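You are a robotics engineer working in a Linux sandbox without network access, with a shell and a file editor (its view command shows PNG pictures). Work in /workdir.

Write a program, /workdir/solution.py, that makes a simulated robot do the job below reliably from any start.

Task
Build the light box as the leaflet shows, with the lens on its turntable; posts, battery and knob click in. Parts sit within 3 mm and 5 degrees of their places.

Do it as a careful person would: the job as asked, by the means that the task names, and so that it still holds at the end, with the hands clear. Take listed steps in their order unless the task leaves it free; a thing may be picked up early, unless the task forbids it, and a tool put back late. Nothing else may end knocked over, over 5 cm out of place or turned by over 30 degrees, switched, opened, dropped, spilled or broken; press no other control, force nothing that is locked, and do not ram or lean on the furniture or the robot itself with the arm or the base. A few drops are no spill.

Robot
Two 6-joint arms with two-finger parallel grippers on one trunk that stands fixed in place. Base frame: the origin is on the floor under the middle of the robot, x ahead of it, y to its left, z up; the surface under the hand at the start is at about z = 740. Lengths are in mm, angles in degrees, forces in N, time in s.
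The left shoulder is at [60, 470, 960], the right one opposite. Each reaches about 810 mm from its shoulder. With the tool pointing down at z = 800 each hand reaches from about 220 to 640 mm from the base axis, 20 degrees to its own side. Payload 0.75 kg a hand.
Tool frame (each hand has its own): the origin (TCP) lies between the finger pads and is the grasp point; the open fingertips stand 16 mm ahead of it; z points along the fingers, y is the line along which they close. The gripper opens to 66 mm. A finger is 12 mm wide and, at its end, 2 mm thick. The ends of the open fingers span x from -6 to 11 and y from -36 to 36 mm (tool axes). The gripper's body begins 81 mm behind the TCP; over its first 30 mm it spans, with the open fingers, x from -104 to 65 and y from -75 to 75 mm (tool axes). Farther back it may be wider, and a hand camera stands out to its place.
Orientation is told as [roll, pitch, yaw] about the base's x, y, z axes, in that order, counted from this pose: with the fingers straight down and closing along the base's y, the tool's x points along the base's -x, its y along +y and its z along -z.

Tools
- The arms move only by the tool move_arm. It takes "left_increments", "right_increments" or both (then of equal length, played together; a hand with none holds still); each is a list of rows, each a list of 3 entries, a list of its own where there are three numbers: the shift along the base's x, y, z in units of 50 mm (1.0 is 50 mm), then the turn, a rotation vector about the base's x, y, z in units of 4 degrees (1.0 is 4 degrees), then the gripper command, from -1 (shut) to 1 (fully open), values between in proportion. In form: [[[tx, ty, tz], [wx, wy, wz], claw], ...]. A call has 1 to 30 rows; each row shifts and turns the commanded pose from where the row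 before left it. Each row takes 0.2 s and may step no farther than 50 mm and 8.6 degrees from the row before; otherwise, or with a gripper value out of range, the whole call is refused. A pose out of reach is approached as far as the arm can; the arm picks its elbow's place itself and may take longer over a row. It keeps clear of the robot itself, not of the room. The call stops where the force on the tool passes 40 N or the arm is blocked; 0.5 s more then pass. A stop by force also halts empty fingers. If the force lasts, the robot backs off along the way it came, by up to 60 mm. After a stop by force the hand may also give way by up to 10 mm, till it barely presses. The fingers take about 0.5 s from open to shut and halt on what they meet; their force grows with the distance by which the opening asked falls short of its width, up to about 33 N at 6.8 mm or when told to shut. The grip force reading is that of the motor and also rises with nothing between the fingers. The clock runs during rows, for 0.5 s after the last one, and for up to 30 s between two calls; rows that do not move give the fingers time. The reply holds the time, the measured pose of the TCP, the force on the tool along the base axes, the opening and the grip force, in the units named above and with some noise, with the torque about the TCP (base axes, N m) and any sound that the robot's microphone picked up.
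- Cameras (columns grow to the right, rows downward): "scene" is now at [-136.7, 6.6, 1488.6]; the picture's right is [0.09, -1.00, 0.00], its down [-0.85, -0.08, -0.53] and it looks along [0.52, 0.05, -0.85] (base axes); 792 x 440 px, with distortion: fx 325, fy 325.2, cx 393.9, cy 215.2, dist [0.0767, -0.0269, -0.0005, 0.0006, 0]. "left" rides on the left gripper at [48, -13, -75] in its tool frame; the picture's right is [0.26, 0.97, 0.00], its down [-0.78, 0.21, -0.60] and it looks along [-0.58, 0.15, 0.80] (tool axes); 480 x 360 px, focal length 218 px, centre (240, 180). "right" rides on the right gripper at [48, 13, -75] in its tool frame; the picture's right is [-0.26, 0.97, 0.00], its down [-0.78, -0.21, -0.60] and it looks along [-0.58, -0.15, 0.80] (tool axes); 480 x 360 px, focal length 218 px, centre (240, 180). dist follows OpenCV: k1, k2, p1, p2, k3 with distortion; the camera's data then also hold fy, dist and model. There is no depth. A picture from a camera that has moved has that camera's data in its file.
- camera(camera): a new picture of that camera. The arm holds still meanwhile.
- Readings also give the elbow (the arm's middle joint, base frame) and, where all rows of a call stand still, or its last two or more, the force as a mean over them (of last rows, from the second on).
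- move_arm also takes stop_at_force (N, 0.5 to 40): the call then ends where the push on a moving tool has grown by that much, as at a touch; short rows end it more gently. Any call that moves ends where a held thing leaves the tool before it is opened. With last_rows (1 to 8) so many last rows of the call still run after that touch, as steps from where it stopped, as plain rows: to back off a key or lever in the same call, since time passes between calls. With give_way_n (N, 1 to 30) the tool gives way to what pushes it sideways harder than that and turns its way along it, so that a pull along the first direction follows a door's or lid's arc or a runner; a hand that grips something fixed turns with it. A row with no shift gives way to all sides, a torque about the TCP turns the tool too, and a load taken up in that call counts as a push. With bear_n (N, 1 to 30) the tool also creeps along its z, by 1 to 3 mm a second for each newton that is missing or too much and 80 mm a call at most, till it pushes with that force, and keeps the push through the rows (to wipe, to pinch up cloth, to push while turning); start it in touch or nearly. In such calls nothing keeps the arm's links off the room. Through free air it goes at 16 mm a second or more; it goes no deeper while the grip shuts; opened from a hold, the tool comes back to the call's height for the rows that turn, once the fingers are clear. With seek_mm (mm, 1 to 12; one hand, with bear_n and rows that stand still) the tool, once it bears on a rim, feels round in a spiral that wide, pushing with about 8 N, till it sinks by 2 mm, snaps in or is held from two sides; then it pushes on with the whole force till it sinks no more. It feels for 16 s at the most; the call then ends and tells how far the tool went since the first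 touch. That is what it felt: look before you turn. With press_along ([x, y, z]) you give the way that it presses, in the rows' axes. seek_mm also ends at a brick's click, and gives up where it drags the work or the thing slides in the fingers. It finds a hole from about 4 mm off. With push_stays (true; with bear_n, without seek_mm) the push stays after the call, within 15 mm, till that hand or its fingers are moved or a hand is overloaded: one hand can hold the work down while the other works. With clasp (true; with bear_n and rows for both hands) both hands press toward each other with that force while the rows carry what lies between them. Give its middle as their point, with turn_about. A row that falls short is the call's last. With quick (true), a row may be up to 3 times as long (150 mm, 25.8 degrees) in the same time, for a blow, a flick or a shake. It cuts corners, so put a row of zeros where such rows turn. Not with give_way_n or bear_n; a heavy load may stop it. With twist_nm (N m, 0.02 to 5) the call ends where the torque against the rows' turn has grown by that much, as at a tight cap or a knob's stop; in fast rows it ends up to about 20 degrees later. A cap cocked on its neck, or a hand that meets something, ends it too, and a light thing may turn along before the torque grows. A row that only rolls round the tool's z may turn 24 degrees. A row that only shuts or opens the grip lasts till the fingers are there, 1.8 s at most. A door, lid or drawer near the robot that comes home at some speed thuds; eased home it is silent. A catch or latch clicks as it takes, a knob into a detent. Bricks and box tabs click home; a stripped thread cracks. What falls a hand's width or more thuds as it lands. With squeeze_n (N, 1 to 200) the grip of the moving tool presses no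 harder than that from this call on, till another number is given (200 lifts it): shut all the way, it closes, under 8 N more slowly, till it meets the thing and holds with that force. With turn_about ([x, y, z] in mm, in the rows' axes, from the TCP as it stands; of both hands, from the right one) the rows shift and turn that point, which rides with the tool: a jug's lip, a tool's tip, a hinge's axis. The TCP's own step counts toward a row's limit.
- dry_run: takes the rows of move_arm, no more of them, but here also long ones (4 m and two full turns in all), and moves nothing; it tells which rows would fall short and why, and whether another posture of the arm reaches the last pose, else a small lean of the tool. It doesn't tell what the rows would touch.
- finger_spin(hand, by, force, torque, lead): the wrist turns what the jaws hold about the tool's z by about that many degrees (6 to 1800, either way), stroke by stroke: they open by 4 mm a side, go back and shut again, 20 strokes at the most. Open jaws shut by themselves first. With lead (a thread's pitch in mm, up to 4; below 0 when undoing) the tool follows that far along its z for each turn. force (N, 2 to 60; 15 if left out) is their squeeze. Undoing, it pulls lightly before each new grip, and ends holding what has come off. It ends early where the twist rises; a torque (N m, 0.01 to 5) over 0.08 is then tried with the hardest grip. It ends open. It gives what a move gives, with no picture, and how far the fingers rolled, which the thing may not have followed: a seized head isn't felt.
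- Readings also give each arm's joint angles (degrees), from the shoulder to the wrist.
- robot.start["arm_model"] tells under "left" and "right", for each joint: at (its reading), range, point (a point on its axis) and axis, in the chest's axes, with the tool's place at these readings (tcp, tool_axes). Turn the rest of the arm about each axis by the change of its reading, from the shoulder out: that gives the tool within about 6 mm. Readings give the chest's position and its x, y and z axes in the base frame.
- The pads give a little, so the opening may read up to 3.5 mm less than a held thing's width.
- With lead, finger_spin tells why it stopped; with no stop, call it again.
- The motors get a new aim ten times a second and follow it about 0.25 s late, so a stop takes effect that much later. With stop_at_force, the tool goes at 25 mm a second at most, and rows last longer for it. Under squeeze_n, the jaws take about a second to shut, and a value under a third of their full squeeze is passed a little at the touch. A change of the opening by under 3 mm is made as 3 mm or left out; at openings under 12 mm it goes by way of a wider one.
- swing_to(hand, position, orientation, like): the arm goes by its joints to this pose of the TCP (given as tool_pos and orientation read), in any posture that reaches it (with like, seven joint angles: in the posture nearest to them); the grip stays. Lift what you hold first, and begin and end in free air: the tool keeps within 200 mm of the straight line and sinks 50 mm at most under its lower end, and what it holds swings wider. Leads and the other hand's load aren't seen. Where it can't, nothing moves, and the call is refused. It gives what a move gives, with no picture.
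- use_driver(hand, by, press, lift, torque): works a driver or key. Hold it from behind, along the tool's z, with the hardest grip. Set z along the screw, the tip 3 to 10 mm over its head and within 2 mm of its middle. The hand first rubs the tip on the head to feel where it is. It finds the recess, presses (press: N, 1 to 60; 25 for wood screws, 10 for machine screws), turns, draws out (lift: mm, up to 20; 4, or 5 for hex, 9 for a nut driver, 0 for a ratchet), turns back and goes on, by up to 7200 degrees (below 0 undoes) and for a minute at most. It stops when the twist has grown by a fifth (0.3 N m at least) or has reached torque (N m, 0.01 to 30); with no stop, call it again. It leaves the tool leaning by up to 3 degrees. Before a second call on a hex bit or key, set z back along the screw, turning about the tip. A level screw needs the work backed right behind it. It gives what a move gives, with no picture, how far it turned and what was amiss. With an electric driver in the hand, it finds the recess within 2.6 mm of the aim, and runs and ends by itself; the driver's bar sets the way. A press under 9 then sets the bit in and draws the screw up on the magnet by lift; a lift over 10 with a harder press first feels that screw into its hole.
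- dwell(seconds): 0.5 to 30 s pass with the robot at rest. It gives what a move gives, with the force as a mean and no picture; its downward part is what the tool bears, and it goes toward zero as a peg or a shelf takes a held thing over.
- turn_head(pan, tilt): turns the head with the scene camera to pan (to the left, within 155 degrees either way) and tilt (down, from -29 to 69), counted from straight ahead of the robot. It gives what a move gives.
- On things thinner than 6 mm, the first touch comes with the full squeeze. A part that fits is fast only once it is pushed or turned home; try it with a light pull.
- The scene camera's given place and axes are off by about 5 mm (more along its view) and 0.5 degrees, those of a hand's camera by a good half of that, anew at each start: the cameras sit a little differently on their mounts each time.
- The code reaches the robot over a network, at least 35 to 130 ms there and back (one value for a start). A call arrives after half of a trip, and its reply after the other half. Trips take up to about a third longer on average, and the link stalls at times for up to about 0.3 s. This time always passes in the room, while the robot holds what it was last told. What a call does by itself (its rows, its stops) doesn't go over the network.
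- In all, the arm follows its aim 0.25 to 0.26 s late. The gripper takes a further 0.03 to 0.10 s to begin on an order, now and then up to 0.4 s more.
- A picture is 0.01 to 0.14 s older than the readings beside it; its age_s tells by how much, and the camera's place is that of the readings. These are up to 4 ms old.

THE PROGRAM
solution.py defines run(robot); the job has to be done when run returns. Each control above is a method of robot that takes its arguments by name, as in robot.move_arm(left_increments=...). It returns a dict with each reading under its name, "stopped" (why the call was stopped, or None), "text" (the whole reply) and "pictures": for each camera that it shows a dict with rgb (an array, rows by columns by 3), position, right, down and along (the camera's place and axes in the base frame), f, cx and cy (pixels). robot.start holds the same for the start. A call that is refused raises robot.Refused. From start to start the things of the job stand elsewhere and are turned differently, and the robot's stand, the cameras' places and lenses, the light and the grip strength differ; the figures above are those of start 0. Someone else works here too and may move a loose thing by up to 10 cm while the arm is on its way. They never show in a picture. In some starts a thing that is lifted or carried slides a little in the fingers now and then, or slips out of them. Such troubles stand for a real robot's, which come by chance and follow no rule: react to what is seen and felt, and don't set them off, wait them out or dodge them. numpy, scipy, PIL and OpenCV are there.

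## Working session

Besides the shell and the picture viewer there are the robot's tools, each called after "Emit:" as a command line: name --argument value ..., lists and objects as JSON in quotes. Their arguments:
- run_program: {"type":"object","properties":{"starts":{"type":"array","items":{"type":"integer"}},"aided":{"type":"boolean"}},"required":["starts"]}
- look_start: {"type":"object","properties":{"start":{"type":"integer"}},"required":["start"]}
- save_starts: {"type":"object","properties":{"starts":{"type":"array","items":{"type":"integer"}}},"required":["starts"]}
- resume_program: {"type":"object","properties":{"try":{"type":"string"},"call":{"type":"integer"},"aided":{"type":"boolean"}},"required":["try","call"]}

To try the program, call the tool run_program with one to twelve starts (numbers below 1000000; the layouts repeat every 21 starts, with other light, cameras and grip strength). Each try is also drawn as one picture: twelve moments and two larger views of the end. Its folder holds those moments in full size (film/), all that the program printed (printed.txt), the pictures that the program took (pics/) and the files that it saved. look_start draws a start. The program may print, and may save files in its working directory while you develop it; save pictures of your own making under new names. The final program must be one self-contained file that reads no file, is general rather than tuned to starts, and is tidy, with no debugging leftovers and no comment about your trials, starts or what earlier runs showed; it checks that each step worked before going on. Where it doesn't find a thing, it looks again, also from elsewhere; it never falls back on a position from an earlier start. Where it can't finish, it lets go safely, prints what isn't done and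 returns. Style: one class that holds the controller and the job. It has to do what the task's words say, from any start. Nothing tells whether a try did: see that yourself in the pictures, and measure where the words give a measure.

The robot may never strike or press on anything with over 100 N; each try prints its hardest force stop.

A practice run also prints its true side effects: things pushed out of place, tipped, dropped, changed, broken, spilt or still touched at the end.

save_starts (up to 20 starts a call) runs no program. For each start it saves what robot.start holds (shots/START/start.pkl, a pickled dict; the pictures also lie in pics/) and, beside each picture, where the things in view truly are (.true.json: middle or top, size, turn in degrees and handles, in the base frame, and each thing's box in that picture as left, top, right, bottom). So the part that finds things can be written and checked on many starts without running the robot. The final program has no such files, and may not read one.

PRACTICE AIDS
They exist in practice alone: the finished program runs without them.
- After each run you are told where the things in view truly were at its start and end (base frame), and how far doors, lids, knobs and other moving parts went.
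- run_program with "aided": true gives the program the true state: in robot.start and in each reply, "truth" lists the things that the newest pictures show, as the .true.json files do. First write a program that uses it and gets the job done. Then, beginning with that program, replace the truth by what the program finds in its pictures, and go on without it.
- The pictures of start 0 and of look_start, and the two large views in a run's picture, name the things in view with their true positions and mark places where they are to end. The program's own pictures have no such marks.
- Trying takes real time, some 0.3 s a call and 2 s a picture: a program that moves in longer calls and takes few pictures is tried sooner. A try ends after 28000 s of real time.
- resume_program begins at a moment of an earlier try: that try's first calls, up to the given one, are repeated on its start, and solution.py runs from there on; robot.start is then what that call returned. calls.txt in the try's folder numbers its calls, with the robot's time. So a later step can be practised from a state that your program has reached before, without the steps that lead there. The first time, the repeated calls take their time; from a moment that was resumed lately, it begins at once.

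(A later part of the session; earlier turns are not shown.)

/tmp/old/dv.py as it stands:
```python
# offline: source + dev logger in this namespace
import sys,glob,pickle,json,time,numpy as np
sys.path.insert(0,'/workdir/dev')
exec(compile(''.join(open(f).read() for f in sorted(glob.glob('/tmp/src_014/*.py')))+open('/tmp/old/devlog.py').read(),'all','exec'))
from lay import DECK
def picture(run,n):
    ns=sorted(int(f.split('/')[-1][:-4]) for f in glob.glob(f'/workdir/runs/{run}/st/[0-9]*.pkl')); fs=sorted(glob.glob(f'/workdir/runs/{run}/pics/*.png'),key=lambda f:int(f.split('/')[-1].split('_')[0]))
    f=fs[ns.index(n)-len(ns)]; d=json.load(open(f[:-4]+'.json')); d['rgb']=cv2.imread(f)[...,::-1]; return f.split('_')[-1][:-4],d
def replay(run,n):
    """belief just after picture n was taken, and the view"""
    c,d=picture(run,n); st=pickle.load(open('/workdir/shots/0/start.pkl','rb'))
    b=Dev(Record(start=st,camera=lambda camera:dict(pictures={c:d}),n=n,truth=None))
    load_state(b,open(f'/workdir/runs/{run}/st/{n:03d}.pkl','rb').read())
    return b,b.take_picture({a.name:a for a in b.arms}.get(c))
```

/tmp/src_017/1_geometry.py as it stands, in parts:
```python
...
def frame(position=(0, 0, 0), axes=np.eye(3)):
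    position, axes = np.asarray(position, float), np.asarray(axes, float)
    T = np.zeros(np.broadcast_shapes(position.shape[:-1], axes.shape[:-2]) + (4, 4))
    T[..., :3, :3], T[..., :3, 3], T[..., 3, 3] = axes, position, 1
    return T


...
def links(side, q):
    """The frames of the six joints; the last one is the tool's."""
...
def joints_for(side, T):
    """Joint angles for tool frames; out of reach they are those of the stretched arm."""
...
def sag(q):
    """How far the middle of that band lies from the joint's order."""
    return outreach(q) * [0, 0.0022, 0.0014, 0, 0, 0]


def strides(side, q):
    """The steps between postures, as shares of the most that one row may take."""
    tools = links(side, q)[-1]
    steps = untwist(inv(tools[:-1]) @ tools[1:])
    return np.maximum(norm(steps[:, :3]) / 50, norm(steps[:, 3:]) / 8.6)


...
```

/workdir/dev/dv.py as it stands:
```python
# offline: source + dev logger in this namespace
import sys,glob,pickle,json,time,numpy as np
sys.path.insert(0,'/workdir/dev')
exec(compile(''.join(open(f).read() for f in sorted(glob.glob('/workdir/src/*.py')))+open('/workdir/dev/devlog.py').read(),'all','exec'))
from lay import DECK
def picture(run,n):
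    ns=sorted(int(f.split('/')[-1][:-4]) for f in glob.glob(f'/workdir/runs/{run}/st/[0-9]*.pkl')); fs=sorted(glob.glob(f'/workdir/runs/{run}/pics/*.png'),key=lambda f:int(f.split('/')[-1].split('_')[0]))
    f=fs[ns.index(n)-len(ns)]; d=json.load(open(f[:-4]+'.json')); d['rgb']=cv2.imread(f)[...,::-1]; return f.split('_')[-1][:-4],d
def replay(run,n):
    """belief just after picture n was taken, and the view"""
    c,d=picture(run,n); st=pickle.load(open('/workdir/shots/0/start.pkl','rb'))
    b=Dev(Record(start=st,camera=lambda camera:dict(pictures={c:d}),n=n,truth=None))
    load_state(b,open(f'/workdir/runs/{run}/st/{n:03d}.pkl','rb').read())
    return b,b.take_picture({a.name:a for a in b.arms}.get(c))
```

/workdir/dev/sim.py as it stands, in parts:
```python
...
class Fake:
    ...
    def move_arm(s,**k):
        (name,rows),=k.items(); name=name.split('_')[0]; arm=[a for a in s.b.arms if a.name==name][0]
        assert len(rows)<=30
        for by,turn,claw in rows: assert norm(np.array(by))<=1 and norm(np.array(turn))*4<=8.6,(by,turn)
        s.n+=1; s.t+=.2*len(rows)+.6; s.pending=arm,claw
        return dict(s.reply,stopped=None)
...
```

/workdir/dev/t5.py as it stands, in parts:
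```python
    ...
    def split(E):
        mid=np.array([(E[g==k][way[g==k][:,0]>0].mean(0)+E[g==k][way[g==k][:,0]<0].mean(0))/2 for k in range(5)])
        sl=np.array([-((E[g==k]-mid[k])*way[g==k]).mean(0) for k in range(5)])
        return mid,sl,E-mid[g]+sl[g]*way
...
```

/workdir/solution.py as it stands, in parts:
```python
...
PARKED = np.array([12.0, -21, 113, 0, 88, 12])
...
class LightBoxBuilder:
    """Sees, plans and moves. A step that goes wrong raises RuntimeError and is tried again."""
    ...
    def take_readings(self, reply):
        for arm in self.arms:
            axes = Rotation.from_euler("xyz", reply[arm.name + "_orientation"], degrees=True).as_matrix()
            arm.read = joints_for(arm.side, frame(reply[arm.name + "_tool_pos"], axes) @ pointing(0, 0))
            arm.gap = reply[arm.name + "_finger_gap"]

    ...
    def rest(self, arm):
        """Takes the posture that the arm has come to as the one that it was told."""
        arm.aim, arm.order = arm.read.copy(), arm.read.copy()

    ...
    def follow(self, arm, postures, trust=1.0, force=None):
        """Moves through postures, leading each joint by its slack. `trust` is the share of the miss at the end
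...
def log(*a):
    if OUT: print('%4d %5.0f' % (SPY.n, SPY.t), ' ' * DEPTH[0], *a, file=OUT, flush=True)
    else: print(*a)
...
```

```bash
cd /workdir; ls dev | tr '\n' ' '; cat > /tmp/mv.py <<'E'
import pickle, glob, numpy as np, runpy, sys
g = runpy.run_path('/workdir/solution.py'); globals().update(g)
def load(run):
    out=[]; f=open(f'/workdir/runs/{run}/moves.pkl','rb')
    while True:
        try: out.append(pickle.load(f))
        except EOFError: return out
E
cat > /tmp/a1.py <<'E'
exec(open('/tmp/mv.py').read())
np.set_printoptions(precision=2, suppress=True, linewidth=200)
M=load('017_start75')
for n,t,side,(o0,r0),orders,r1,F,load_,f1,f2 in M:
    if side==1 and 455<=n<=490:
        print(n,'%.1f'%t,f2[:6],len(orders),'dorder',orders[-1]-o0,'dread',r1-r0,'lag',orders[-1]-r1)
E
python3 /tmp/a1.py; sed -n 455,470p runs/017_start75/calls.txt | cut -c1-400
```

```text
all.sh an1.py an2.py an3.py an4.py an5.py an6.py an7.py b1.py base.py core0.py cr1.py cr2.py cr3.py cr4.py cr5.py cr6.py cr7.py crop.py crop2.py crop3.py det.py devlog.py dump.py dv.py e1.py e2.py e3.py e4.py ed.py eng.py find.py lay.py m1.py m2.py m3.py m4.py m5.py mock.py model.py mv.py only.py ortho.py ovs.py plan1.py plan2.py plan3.py plan4.py r1.py r2.py sim.py t1.py t2.py t3.py t4.py t5.py t6.py x1.py x2.py x3.py 461 774.2 slide 3 dorder [-0.21 -3.47  3.52  1.1  -1.96 -1.44] dread [-0.01 -1.43  2.46  0.94 -1.49 -0.81] lag [-0.26 -1.26  1.07 -0.03 -0.43 -0.5 ]
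463 775.6 creep 3 dorder [-0.08 -0.48  2.19 -0.51 -1.28 -1.12] dread [-0.04 -0.96  3.05 -0.06 -1.75 -1.49] lag [-0.2  -0.59 -0.27 -0.3   0.18  0.19]
464 776.8 creep 3 dorder [-0.04  0.    0.05 -0.04 -0.05  0.02] dread [-0.15 -0.06  0.1  -0.03 -0.1  -0.06] lag [-0.05 -0.79  0.13 -0.25 -0.04  0.1 ]
465 777.9 creep 3 dorder [ 0.34  0.    0.06 -0.02 -0.04  0.24] dread [-0.01 -0.09  0.2   0.01 -0.08 -0.07] lag [ 0.24 -0.84  0.2  -0.25 -0.13  0.28]
466 779.1 creep 3 dorder [ 0.06  0.    0.04 -0.02 -0.05  0.05] dread [ 0.06  0.07 -0.18  0.02  0.15  0.11] lag [ 0.18 -1.01  0.58 -0.26 -0.41  0.11]
467 780.3 creep 3 dorder [ 0.02  0.    1.28  0.46 -0.97 -0.89] dread [ 0.12 -0.08  0.57 -0.1  -0.41 -0.49] lag [ 0.06 -0.94  1.22  0.33 -0.87 -0.3 ]
469 781.5 insert 1 dorder [-0.06  0.94 -1.22 -0.33  0.87  0.3 ] dread [-0.02 -0.01  0.12  0.01 -0.08 -0.08] lag [ 0.02  0.01 -0.12 -0.01  0.08  0.08]
470 782.9 slide 4 dorder [-0.2   2.27 -5.53 -0.46  3.62  2.62] dread [-0.09  1.34 -4.73 -0.01  3.51  2.35] lag [-0.11  0.93 -0.8  -0.45  0.1   0.27]
475 790.8 slide 3 dorder [-0.06 -2.55  2.7   0.43 -1.85 -1.09] dread [ 0.02 -0.72  1.35 -0.11 -1.31 -0.25] lag [-0.17 -0.95  0.93  0.24 -0.44 -0.61]
477 792.3 creep 3 dorder [-0.02 -0.2   1.97  0.13 -1.22 -1.18] dread [-0.03 -0.17  1.1   0.07 -0.61 -1.19] lag [-0.14 -1.04  1.43  0.27 -0.91 -0.19]
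478 793.5 creep 3 dorder [ 0.   -0.01  0.58  0.04 -0.39 -0.05] dread [ 0.03 -0.12  0.89 -0.09 -0.68 -0.3 ] lag [-0.16 -0.92  0.55  0.36 -0.23  0.11]
479 794.7 creep 3 dorder [-0.01  0.    0.16  0.1  -0.06  0.29] dread [-0.02 -0.05  0.13  0.06 -0.21  0.26] lag [-0.14 -0.93  0.53  0.3  -0.09  0.02]
480 795.9 creep 3 dorder [-0.    0.    0.14  0.06  0.55 -0.28] dread [ 0.01 -0.02  0.8   0.09  0.2   0.01] lag [-0.15 -0.96 -0.16  0.22  0.16 -0.23]
481 797.1 creep 3 dorder [-0.01 -0.17  1.73  0.16 -2.08 -1.17] dread [-0.01 -0.02  0.74  0.07 -1.22 -0.91] lag [-0.15 -1.15  1.21  0.29 -0.63 -0.41]
483 798.5 creep 3 dorder [ 0.   -0.12  0.89  0.22 -0.72 -0.49] dread [-0.03 -0.17  1.78  0.28 -1.41 -0.93] lag [-0.12 -1.09  0.32  0.23  0.06  0.03]
485 799.8 creep 3 dorder [ 0.4  -0.19  1.86  0.03 -1.56 -0.81] dread [ 0.03 -0.2   1.65  0.1  -1.52 -0.53] lag [ 0.25 -1.08  0.52  0.16  0.01 -0.25]
486 801.2 creep 4 dorder [-0.   -0.11  2.67  0.32 -2.08 -1.53] dread [-0.01 -0.14  3.05  0.44 -2.18 -2.08] lag [ 0.25 -1.05  0.14  0.04  0.11  0.3 ]
487 802.6 creep 4 dorder [-0.    2.34  5.1   0.87 -4.36 -3.31] dread [ 0.09  1.07  4.34  0.63 -3.92 -2.85] lag [ 0.16  0.21  0.9   0.28 -0.32 -0.16]
488 804.2 creep 5 dorder [-0.    1.65  5.87  1.71 -5.97 -4.9 ] dread [-0.04  1.73  5.76  1.72 -5.75 -5.  ] lag [ 0.19  0.13  1.02  0.27 -0.55 -0.06]
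489 805.8 creep 5 dorder [-0.01  2.28  3.46  1.74 -4.45 -4.04] dread [-0.26  1.99  2.87  2.28 -3.62 -3.93] lag [ 0.45  0.42  1.6  -0.27 -1.39 -0.17]
490 807.0 creep 3 dorder [-0.07  0.   -0.92 -0.54  0.7   0.46] dread [-0.    0.07 -0.15 -0.01  0.16  0.05] lag [ 0.38  0.34  0.84 -0.8  -0.85  0.24]
455 757.2 s camera
456 762.6 s move_arm
457 762.7 s camera
458 770.1 s move_arm
459 772.7 s move_arm
460 772.8 s camera
461 774.2 s move_arm
462 774.2 s camera
463 775.6 s move_arm
464 776.8 s move_arm
465 777.9 s move_arm
466 779.1 s move_arm
467 780.3 s move_arm
468 780.4 s camera
469 781.5 s move_arm
470 782.9 s move_arm
```

```bash
cd /workdir; head -30 dev/cr7.py; cat > /tmp/a2.py <<'E'
exec(open('/tmp/mv.py').read())
np.set_printoptions(precision=2, suppress=True, linewidth=200)
M=load('017_start75')
# consecutive zero calls
import itertools
Z0=[]
for run in glob.glob('/workdir/runs/017_start*'):
    M=load(run.split('/')[-1])
    for n,t,side,(o0,r0),orders,r1,F,load_,f1,f2 in M:
        if f1=='set_gap' and load_ is None and f2 in('inspect','close_on'):
            Z0.append(np.r_[r1-r0,o0-r0, r0[2], f2=='inspect'])
Z0=np.array(Z0); Z0=Z0[Z0[:,-1]==1]; print(len(Z0)); print(Z0[:30,:13])
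E
python3 /tmp/a2.py; grep -rn "text" runs/017_start75/printed.txt | head -3; ls runs/017_start75 | head -20
```

```text
from dv import *
D=pickle.load(open('/tmp/D.pkl','rb'))
def play(cmd,s):
    q=cmd[0].copy(); out=[]
    for c in cmd: q=np.clip(q,c-s,c+s); out.append(c-q)
    return np.array(out)
rows=[]
for name in sorted({d['name'] for d in D}):
  for side in (1,-1):
    L=[d for d in D if d['name']==name and d['side']==side]
    for i in range(3,len(L)):
        d,p=L[i],L[i-1]
        if d['stop'] or p['stop'] or d['c1']!='follow' or p['c1']!='follow' or d['t']-p['t']>0.2*len(d['cmd'])+1.2: continue
        if d['load'] and norm(d['F'])>7: continue
        s=L[i-3:i+1]; cmd=np.vstack([e['cmd'] for e in s]); ends=np.cumsum([len(e['cmd']) for e in s])-1
        P=play(cmd,slack(d['read'])*[.87,.85,.7,.8,.8,1])[ends]
        dl=(d['cmd'][-1]-d['read'])-(p['cmd'][-1]-p['read'])
        T=links(side,d['read'])[-1]; J=joint_steps(side,d['read'],T@shift(z=-200))
        res=dl-(P[-1]-P[-2]); Jw=joint_steps(side,d['read'],frame(put(T,[[0,0,-200]])[0]))
        step=untwist(inv(d['T'][0])@d['T'][-1]); pstep=untwist(inv(p['T'][0])@p['T'][-1])
        rows.append(np.r_[norm(step[:3]),norm(step[3:]),norm(pstep[:3]),len(d['cmd'])-1,res,Jw@res,d['load'] is not None])
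R=np.array(rows); print(len(R))
for lo,hi in((0,2),(2,5),(5,10),(10,20),(20,40),(40,100),(100,999)):
    k=(R[:,0]>lo)&(R[:,0]<=hi)&(R[:,2]<30)
    print(lo,hi,k.sum(),'rows%.0f'%R[k,3].mean(),'joint',fm(1.48*np.median(np.abs(R[k,4:10]),0),2),'wrist',fm(1.48*np.median(np.abs(R[k,10:16]),0),2))
calls.txt
film
film.png
moves.pkl
out.txt
ov
pics
printed.txt
solution.py
stTraceback (most recent call last):
  File "/tmp/a2.py", line 12, in <module>
    Z0=np.array(Z0); Z0=Z0[Z0[:,-1]==1]; print(len(Z0)); print(Z0[:30,:13])
                           ~~^^^^^^
IndexError: too many indices for array: array is 1-dimensional, but 2 were indexed
```

```bash
cd /workdir; cat > /tmp/a2.py <<'E'
exec(open('/tmp/mv.py').read())
np.set_printoptions(precision=2, suppress=True, linewidth=200)
D=[]
for run in sorted(glob.glob('/workdir/runs/017_start*')):
    M=load(run.split('/')[-1]); cmd={}
    for n,t,side,(o0,r0),orders,r1,F,load_,f1,f2 in M:
        q=[o0]
        for order in orders: q += list(np.linspace(q[-1], order, 2 + int(strides(side, np.array([q[-1], order]))[0] / 0.9))[1:])
        q=np.array(q); P=links(side,q-sag(q))[-1]
        C=cmd.get(side, links(side,r0)[-1])
        Cs=frame(C[:3,3]+P[:,:3,3]-P[0,:3,3], P[:,:3,:3]@P[0,:3,:3].T@C[:3,:3]); cmd[side]=Cs[-1]
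        D.append(dict(run=run[-2:],n=n,t=t,side=side,C=Cs,qc=joints_for(side,Cs),r0=r0,r1=r1,F=F,load=load_,f1=f1,f2=f2))
pickle.dump(D,open('/tmp/D17.pkl','wb'))
for d in D:
    if d['run']=='75' and d['side']==1 and (d['n']<70 or 455<=d['n']<=490): print(d['n'],d['f1'][:7],d['f2'][:6],len(d['C'])-1,'q',d['r1'].round(0),'dq',d['qc'][-1]-d['qc'][0],'lag',d['qc'][-1]-d['r1'])
E
python3 /tmp/a2.py
```

```text
2 follow survey 9 q [ 13. -21. 113.  -0.  88.  12.] dq [-20.89 -27.67  26.04  -0.48   1.41 -20.73] lag [-0.41 -0.17  0.87 -0.49 -0.43 -0.25]
14 follow travel 21 q [ 23.   2. 117.  17.  44. -89.] dq [  11.58   23.37    4.01   16.89  -45.87 -101.09] lag [ 0.43 -0.    1.13 -0.79 -2.16  0.55]
17 follow travel 32 q [  72.   16.  125.  -92.   47. -119.] dq [  48.27   13.5     8.38 -110.66    4.38  -27.91] lag [-0.07  0.04  1.11 -2.49 -0.92  1.96]
20 follow travel 57 q [ 15.  53.  55.  47. 100.  56.] dq [-57.6   38.18 -72.22 142.39  54.33 172.56] lag [-0.3   0.54 -0.73  0.77  0.57 -0.58]
22 follow inspec 21 q [ 50.   4. 145. -43.  36. 129.] dq [ 34.81 -47.88  90.74 -91.25 -67.03  73.55] lag [-0.87  1.75  0.23 -0.45 -2.    0.34]
24 follow travel 20 q [ 31.   6. 136.  -2.  42.   1.] dq [ -18.44    1.51   -9.91   39.86    8.13 -127.03] lag [ 0.01  1.46 -0.36 -0.94 -0.09  0.91]
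26 follow slide 3 q [ 31.   8. 136.  -3.  39.   2.] dq [-0.09  1.86  0.16 -0.97 -2.77  0.54] lag [ 0.06  1.51 -0.34 -1.15 -0.42  0.93]
27 follow creep 3 q [ 31.   9. 136.  -3.  37.   1.] dq [ 0.31  1.53  0.28  0.56 -1.61 -0.38] lag [ 0.36  1.68 -0.48 -0.91 -0.14  1.23]
28 follow slide 5 q [ 31.  14. 137.  -3.  32.   1.] dq [-0.01  4.78  0.32 -0.68 -4.87  0.71] lag [ 0.36  1.65 -0.7  -1.35  0.16  1.8 ]
29 set_gap set_ga 1 q [ 31.  14. 137.  -3.  32.   1.] dq [0. 0. 0. 0. 0. 0.] lag [ 0.39  1.65 -0.74 -1.35  0.2   1.73]
30 follow slide 5 q [ 31.   9. 136.  -3.  38.   1.] dq [-0.01 -6.01 -1.31  0.67  5.79 -0.53] lag [ 0.3   0.12 -1.11 -1.13  0.17  1.35]
32 follow travel 15 q [43. 43. 69. -3. 71. -1.] dq [ 12.6   34.32 -67.95   0.49  33.07  -3.21] lag [ 0.3   0.9  -1.87 -0.59  0.65  0.24]
36 follow slide 3 q [43. 44. 68. -3. 70. -1.] dq [-0.29  0.65  1.26 -0.02 -0.98 -0.21] lag [-0.03  0.69 -0.4  -0.6  -0.07 -0.02]
38 follow creep 3 q [43. 44. 69. -3. 69. -2.] dq [-0.04  0.38  0.59 -0.01 -1.26 -0.17] lag [ 0.17  0.64 -0.47 -0.77  0.28  0.63]
39 follow creep 3 q [43. 44. 69. -3. 69. -1.] dq [ 0.39  0.01 -0.   -0.48  0.64  0.54] lag [ 0.33  0.59 -0.51 -0.72  0.61  0.67]
40 follow creep 3 q [43. 44. 69. -3. 69. -1.] dq [-0.31 -0.   -0.01  0.62 -0.64  0.05] lag [-0.03  0.5  -0.59 -0.34  0.32  0.32]
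41 follow creep 3 q [43. 45. 69. -3. 68. -1.] dq [-0.06  0.57  0.29  0.07 -0.93 -0.37] lag [-0.08  0.55 -0.38 -0.26  0.09 -0.07]
42 follow creep 3 q [43. 45. 70. -3. 67. -1.] dq [ 0.    0.49  0.14 -0.   -0.63  0.01] lag [ 0.07  0.75 -0.71 -0.57  0.41  0.26]
43 follow creep 3 q [43. 46. 70. -3. 67. -1.] dq [ 0.28  0.3  -0.01 -0.4  -0.42  0.01] lag [ 0.36  0.79 -0.72 -0.95  0.18  0.57]
44 follow creep 3 q [43. 46. 70. -3. 67. -1.] dq [-0.    0.05 -0.    0.   -0.05  0.2 ] lag [ 0.26  0.49 -0.66 -0.73  0.1   0.48]
45 ease seat 1 q [43. 46. 69. -3. 67. -1.] dq [-0.11 -0.97 -0.38  0.12  0.42 -0.11] lag [ 0.14 -0.46 -0.72 -0.62  0.27  0.38]
47 ease let_go 1 q [43. 46. 69. -3. 67. -1.] dq [0. 0. 0. 0. 0. 0.] lag [ 0.14 -0.46 -0.72 -0.62  0.27  0.38]
48 set_gap set_ga 1 q [43. 46. 69. -3. 67. -1.] dq [0. 0. 0. 0. 0. 0.] lag [ 0.14 -0.46 -0.72 -0.62  0.47  0.37]
49 follow slide 7 q [43. 41. 68. -3. 73. -2.] dq [ 0.02 -5.12 -1.97  0.04  5.86 -0.09] lag [ 0.21 -1.23 -1.11 -0.68  0.41  0.72]
52 follow inspec 19 q [  7.  37.  92. -14.  97.  52.] dq [-36.88  -3.38  25.21 -10.28  23.43  53.38] lag [-0.42 -0.26 -0.32 -0.04  0.22  0.13]
54 set_gap set_ga 1 q [  7.  37.  92. -14.  97.  52.] dq [0. 0. 0. 0. 0. 0.] lag [-0.43 -0.27 -0.31  0.01  0.14  0.13]
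55 follow travel 14 q [ -3.   4. 132.  -3.  47.  -3.] dq [ -9.81 -32.44  40.77   9.88 -50.9  -54.26] lag [ 0.2   0.34  0.15 -0.96 -0.89  0.88]
57 follow slide 4 q [ -4.   6. 133.  -2.  44.  -3.] dq [-0.36  2.66  0.73  0.4  -2.37 -0.7 ] lag [ 0.1   1.26  0.12 -0.96 -0.87  0.84]
58 follow creep 3 q [ -4.   7. 134.  -2.  42.  -3.] dq [-0.08  1.17  0.38 -0.   -1.7  -0.02] lag [ 0.    1.02  0.06 -0.9  -0.43  0.7 ]
59 follow slide 5 q [ -4.  11. 135.  -3.  37.  -3.] dq [-0.07  4.15  0.72 -0.08 -4.81  0.05] lag [-0.03  1.09 -0.11 -0.68 -0.27  0.61]
60 set_gap set_ga 1 q [ -4.  11. 135.  -2.  37.  -4.] dq [0. 0. 0. 0. 0. 0.] lag [ 0.18  1.07 -0.17 -1.13 -0.19  1.46]
61 follow slide 5 q [ -4.   7. 133.  -2.  43.  -4.] dq [-0.   -5.69 -1.67  0.15  5.81 -0.2 ] lag [ 0.32 -0.31 -0.53 -1.36 -0.41  1.45]
63 follow travel 18 q [43. 41. 67. -2. 74. -1.] dq [ 47.43  34.33 -65.75   0.11  31.5    1.86] lag [ 0.5   0.38 -0.5  -0.72  0.33  0.7 ]
461 follow slide 3 q [ 23.  37.  44.  33.  87. -66.] dq [-0.21 -3.35  3.33  1.12 -1.86 -1.39] lag [-0.03 -3.47  2.9  -0.36 -2.   -1.06]
463 follow creep 3 q [ 23.  36.  47.  33.  86. -68.] dq [-0.07 -0.38  2.01 -0.49 -1.23 -1.05] lag [-0.07 -2.89  1.87 -0.8  -1.47 -0.62]
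464 follow creep 3 q [ 22.  36.  47.  33.  86. -68.] dq [-0.04  0.    0.05 -0.04 -0.05  0.02] lag [ 0.04 -2.83  1.82 -0.81 -1.43 -0.53]
465 follow creep 3 q [ 22.  36.  48.  33.  85. -68.] dq [ 0.34  0.01  0.05 -0.02 -0.03  0.24] lag [ 0.39 -2.74  1.67 -0.83 -1.38 -0.23]
466 follow creep 3 q [ 22.  36.  47.  33.  86. -68.] dq [ 0.06  0.    0.04 -0.02 -0.05  0.05] lag [ 0.39 -2.81  1.89 -0.88 -1.58 -0.29]
467 follow creep 3 q [ 23.  36.  48.  33.  85. -68.] dq [ 0.02  0.05  1.19  0.47 -0.94 -0.86] lag [ 0.29 -2.68  2.5  -0.31 -2.1  -0.67]
469 ease insert 1 q [ 23.  36.  48.  33.  85. -68.] dq [-0.06  0.91 -1.18 -0.34  0.85  0.28] lag [ 0.26 -1.76  1.21 -0.66 -1.17 -0.31]
470 follow slide 4 q [ 22.  37.  43.  33.  89. -66.] dq [-0.21  2.1  -5.22 -0.49  3.51  2.5 ] lag [ 0.14 -1.01  0.72 -1.14 -1.17 -0.15]
475 follow slide 3 q [ 22.  36.  45.  33.  87. -66.] dq [-0.05 -2.48  2.62  0.44 -1.82 -1.04] lag [ 0.1  -2.87  2.2  -0.57 -1.76 -0.9 ]
477 follow creep 3 q [ 22.  36.  46.  33.  87. -67.] dq [-0.02 -0.12  1.82  0.14 -1.18 -1.12] lag [ 0.11 -2.82  2.92 -0.49 -2.32 -0.83]
478 follow creep 3 q [ 22.  36.  47.  33.  86. -68.] dq [ 0.    0.02  0.51  0.05 -0.36 -0.03] lag [ 0.09 -2.67  2.54 -0.35 -2.01 -0.56]
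479 follow creep 3 q [ 22.  36.  47.  33.  86. -67.] dq [-0.01  0.01  0.14  0.1  -0.04  0.29] lag [ 0.09 -2.61  2.55 -0.31 -1.84 -0.53]
480 follow creep 3 q [ 22.  36.  47.  33.  86. -67.] dq [ 0.    0.01  0.13  0.05  0.55 -0.29] lag [ 0.08 -2.58  1.88 -0.35 -1.49 -0.83]
481 follow creep 3 q [ 22.  36.  48.  33.  85. -68.] dq [-0.01 -0.1   1.58  0.19 -2.03 -1.13] lag [ 0.08 -2.66  2.73 -0.23 -2.3  -1.04]
483 follow creep 3 q [ 22.  36.  50.  33.  83. -69.] dq [-0.   -0.08  0.82  0.23 -0.69 -0.47] lag [ 0.11 -2.56  1.77 -0.28 -1.58 -0.58]
485 follow creep 3 q [ 22.  35.  52.  33.  82. -70.] dq [ 0.4  -0.11  1.71  0.05 -1.52 -0.76] lag [ 0.47 -2.47  1.83 -0.33 -1.58 -0.81]
486 follow creep 4 q [ 22.  35.  55.  34.  80. -72.] dq [-0.   -0.    2.48  0.35 -2.02 -1.47] lag [ 0.48 -2.33  1.25 -0.42 -1.42 -0.21]
487 follow creep 4 q [ 22.  36.  59.  34.  76. -75.] dq [-0.01  2.61  4.6   0.92 -4.21 -3.19] lag [ 0.39 -0.8   1.51 -0.13 -1.71 -0.55]
488 follow creep 5 q [ 22.  38.  65.  36.  70. -80.] dq [-0.    1.89  5.48  1.78 -5.87 -4.8 ] lag [ 0.42 -0.64  1.24 -0.07 -1.83 -0.35]
489 follow creep 5 q [ 22.  40.  68.  38.  66. -83.] dq [-0.01  2.44  3.19  1.79 -4.38 -3.98] lag [ 0.67 -0.19  1.55 -0.56 -2.6  -0.4 ]
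490 follow creep 3 q [ 22.  40.  67.  38.  67. -83.] dq [-0.07 -0.03 -0.88 -0.55  0.68  0.45] lag [ 0.61 -0.29  0.82 -1.1  -2.08  0.01]
```

```bash
cd /workdir; cat src/*.py > solution.py; cat >> solution.py <<'E'


def run(robot):
    import pickle
    b = LightBoxBuilder(robot); arm = b.arms[1]; log = []
    b.follow(b.arms[0], PARKED[None])
    def raw(tag, rows):
        r = robot.move_arm(right_increments=[[(np.array(x[:3]) / 50).tolist(), (np.array(x[3:]) / 4).tolist(), 1.0] for x in rows])
        log.append((tag, rows, {k: v for k, v in r.items() if k != 'pictures'}))
    for name, q in (('A', [22, 22, 50, 33, 86, -68]), ('B', [35, 5, 85, 10, 70, -20])):
        b.take_readings(log[-1][2] if log else robot.start); b.rest(arm)
        b.follow(arm, np.array([q], float))
        raw(name + '0', [[0] * 6])
        for _ in range(22): raw(name + 'z1', [[0, 0, -1, 0, 0, 0]])
        for _ in range(8): raw(name + 'z5', [[0, 0, -5, 0, 0, 0]])
        for _ in range(14): raw(name + 'rz', [[0, 0, 0, 0, 0, 0.2]])
        for _ in range(8): raw(name + 'net0', [[0, 0, 0, 0, 0, 1], [0, 0, 0, 0, 0, -1], [0] * 6])
        for _ in range(12): raw(name + 'y', [[0, 1, 0, 0, 0, 0]])
        for _ in range(6): raw(name + 'y10', [[0, .2, 0, 0, 0, 0]] * 10)
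        for _ in range(3): raw(name + 'zero', [[0] * 6] * 3)
    pickle.dump(log, open('log.pkl', 'wb'))
E
```

```text
(no output)
```

Emit:
run_program --starts '[0]'

```text
start 0: the program ran to its end; ended at 153 s after 151 calls; force stops 0; side effects: none; picture: runs/018_start0/film.png
truly, at the start (base frame, mm): backdrop panel middle [500.0, 185.0, 819.0], turned 0.0 degrees; diffuser panel middle [500.0, 245.0, 819.0], turned 0.0 degrees; diffuser panel middle [500.0, 305.0, 819.0], turned 0.0 degrees; turntable middle [316.0, -245.0, 760.0], turned -123.0 degrees; red ringed lens middle [316.0, -373.0, 771.0], turned -4.0 degrees; top rail middle [500.0, -220.0, 759.0], turned -90.0 degrees; light bar middle [500.0, -325.0, 754.0], turned 0.0 degrees; top rail middle [500.0, -270.0, 759.0], turned -90.0 degrees; light bar middle [500.0, -380.0, 754.0], turned 0.0 degrees; grooved post middle [335.0, 150.0, 833.0], turned -90.0 degrees; grooved post middle [335.0, 210.0, 833.0], turned -90.0 degrees; grooved post middle [335.0, 270.0, 833.0], turned -90.0 degrees; grooved post middle [335.0, 330.0, 833.0], turned -90.0 degrees; lamp battery middle [602.0, 124.0, 761.0], turned 178.0 degrees; dimmer knob middle [592.0, -127.0, 757.0], turned 3.0 degrees; light box deck middle [440.0, -38.0, 764.0], turned -90.0 degrees
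truly, at the end (base frame, mm): backdrop panel middle [500.0, 185.0, 819.0], turned 0.0 degrees; diffuser panel middle [500.0, 245.0, 819.0], turned 0.0 degrees; diffuser panel middle [500.0, 305.0, 819.0], turned 0.0 degrees; turntable middle [316.0, -245.0, 760.0], turned -123.0 degrees; red ringed lens middle [316.0, -373.0, 771.0], turned -4.0 degrees; top rail middle [500.0, -220.0, 759.0], turned -90.0 degrees; light bar middle [500.0, -325.0, 754.0], turned 0.0 degrees; top rail middle [500.0, -270.0, 759.0], turned -90.0 degrees; light bar middle [500.0, -380.0, 754.0], turned 0.0 degrees; grooved post middle [335.0, 150.0, 833.0], turned -90.0 degrees; grooved post middle [335.0, 210.0, 833.0], turned -90.0 degrees; grooved post middle [335.0, 270.0, 833.0], turned -90.0 degrees; grooved post middle [335.0, 330.0, 833.0], turned -90.0 degrees; lamp battery middle [602.0, 124.0, 761.0], turned 178.0 degrees; dimmer knob middle [592.0, -127.0, 757.0], turned 3.0 degrees; light box deck middle [440.0, -38.0, 764.0], turned -90.0 degrees
```

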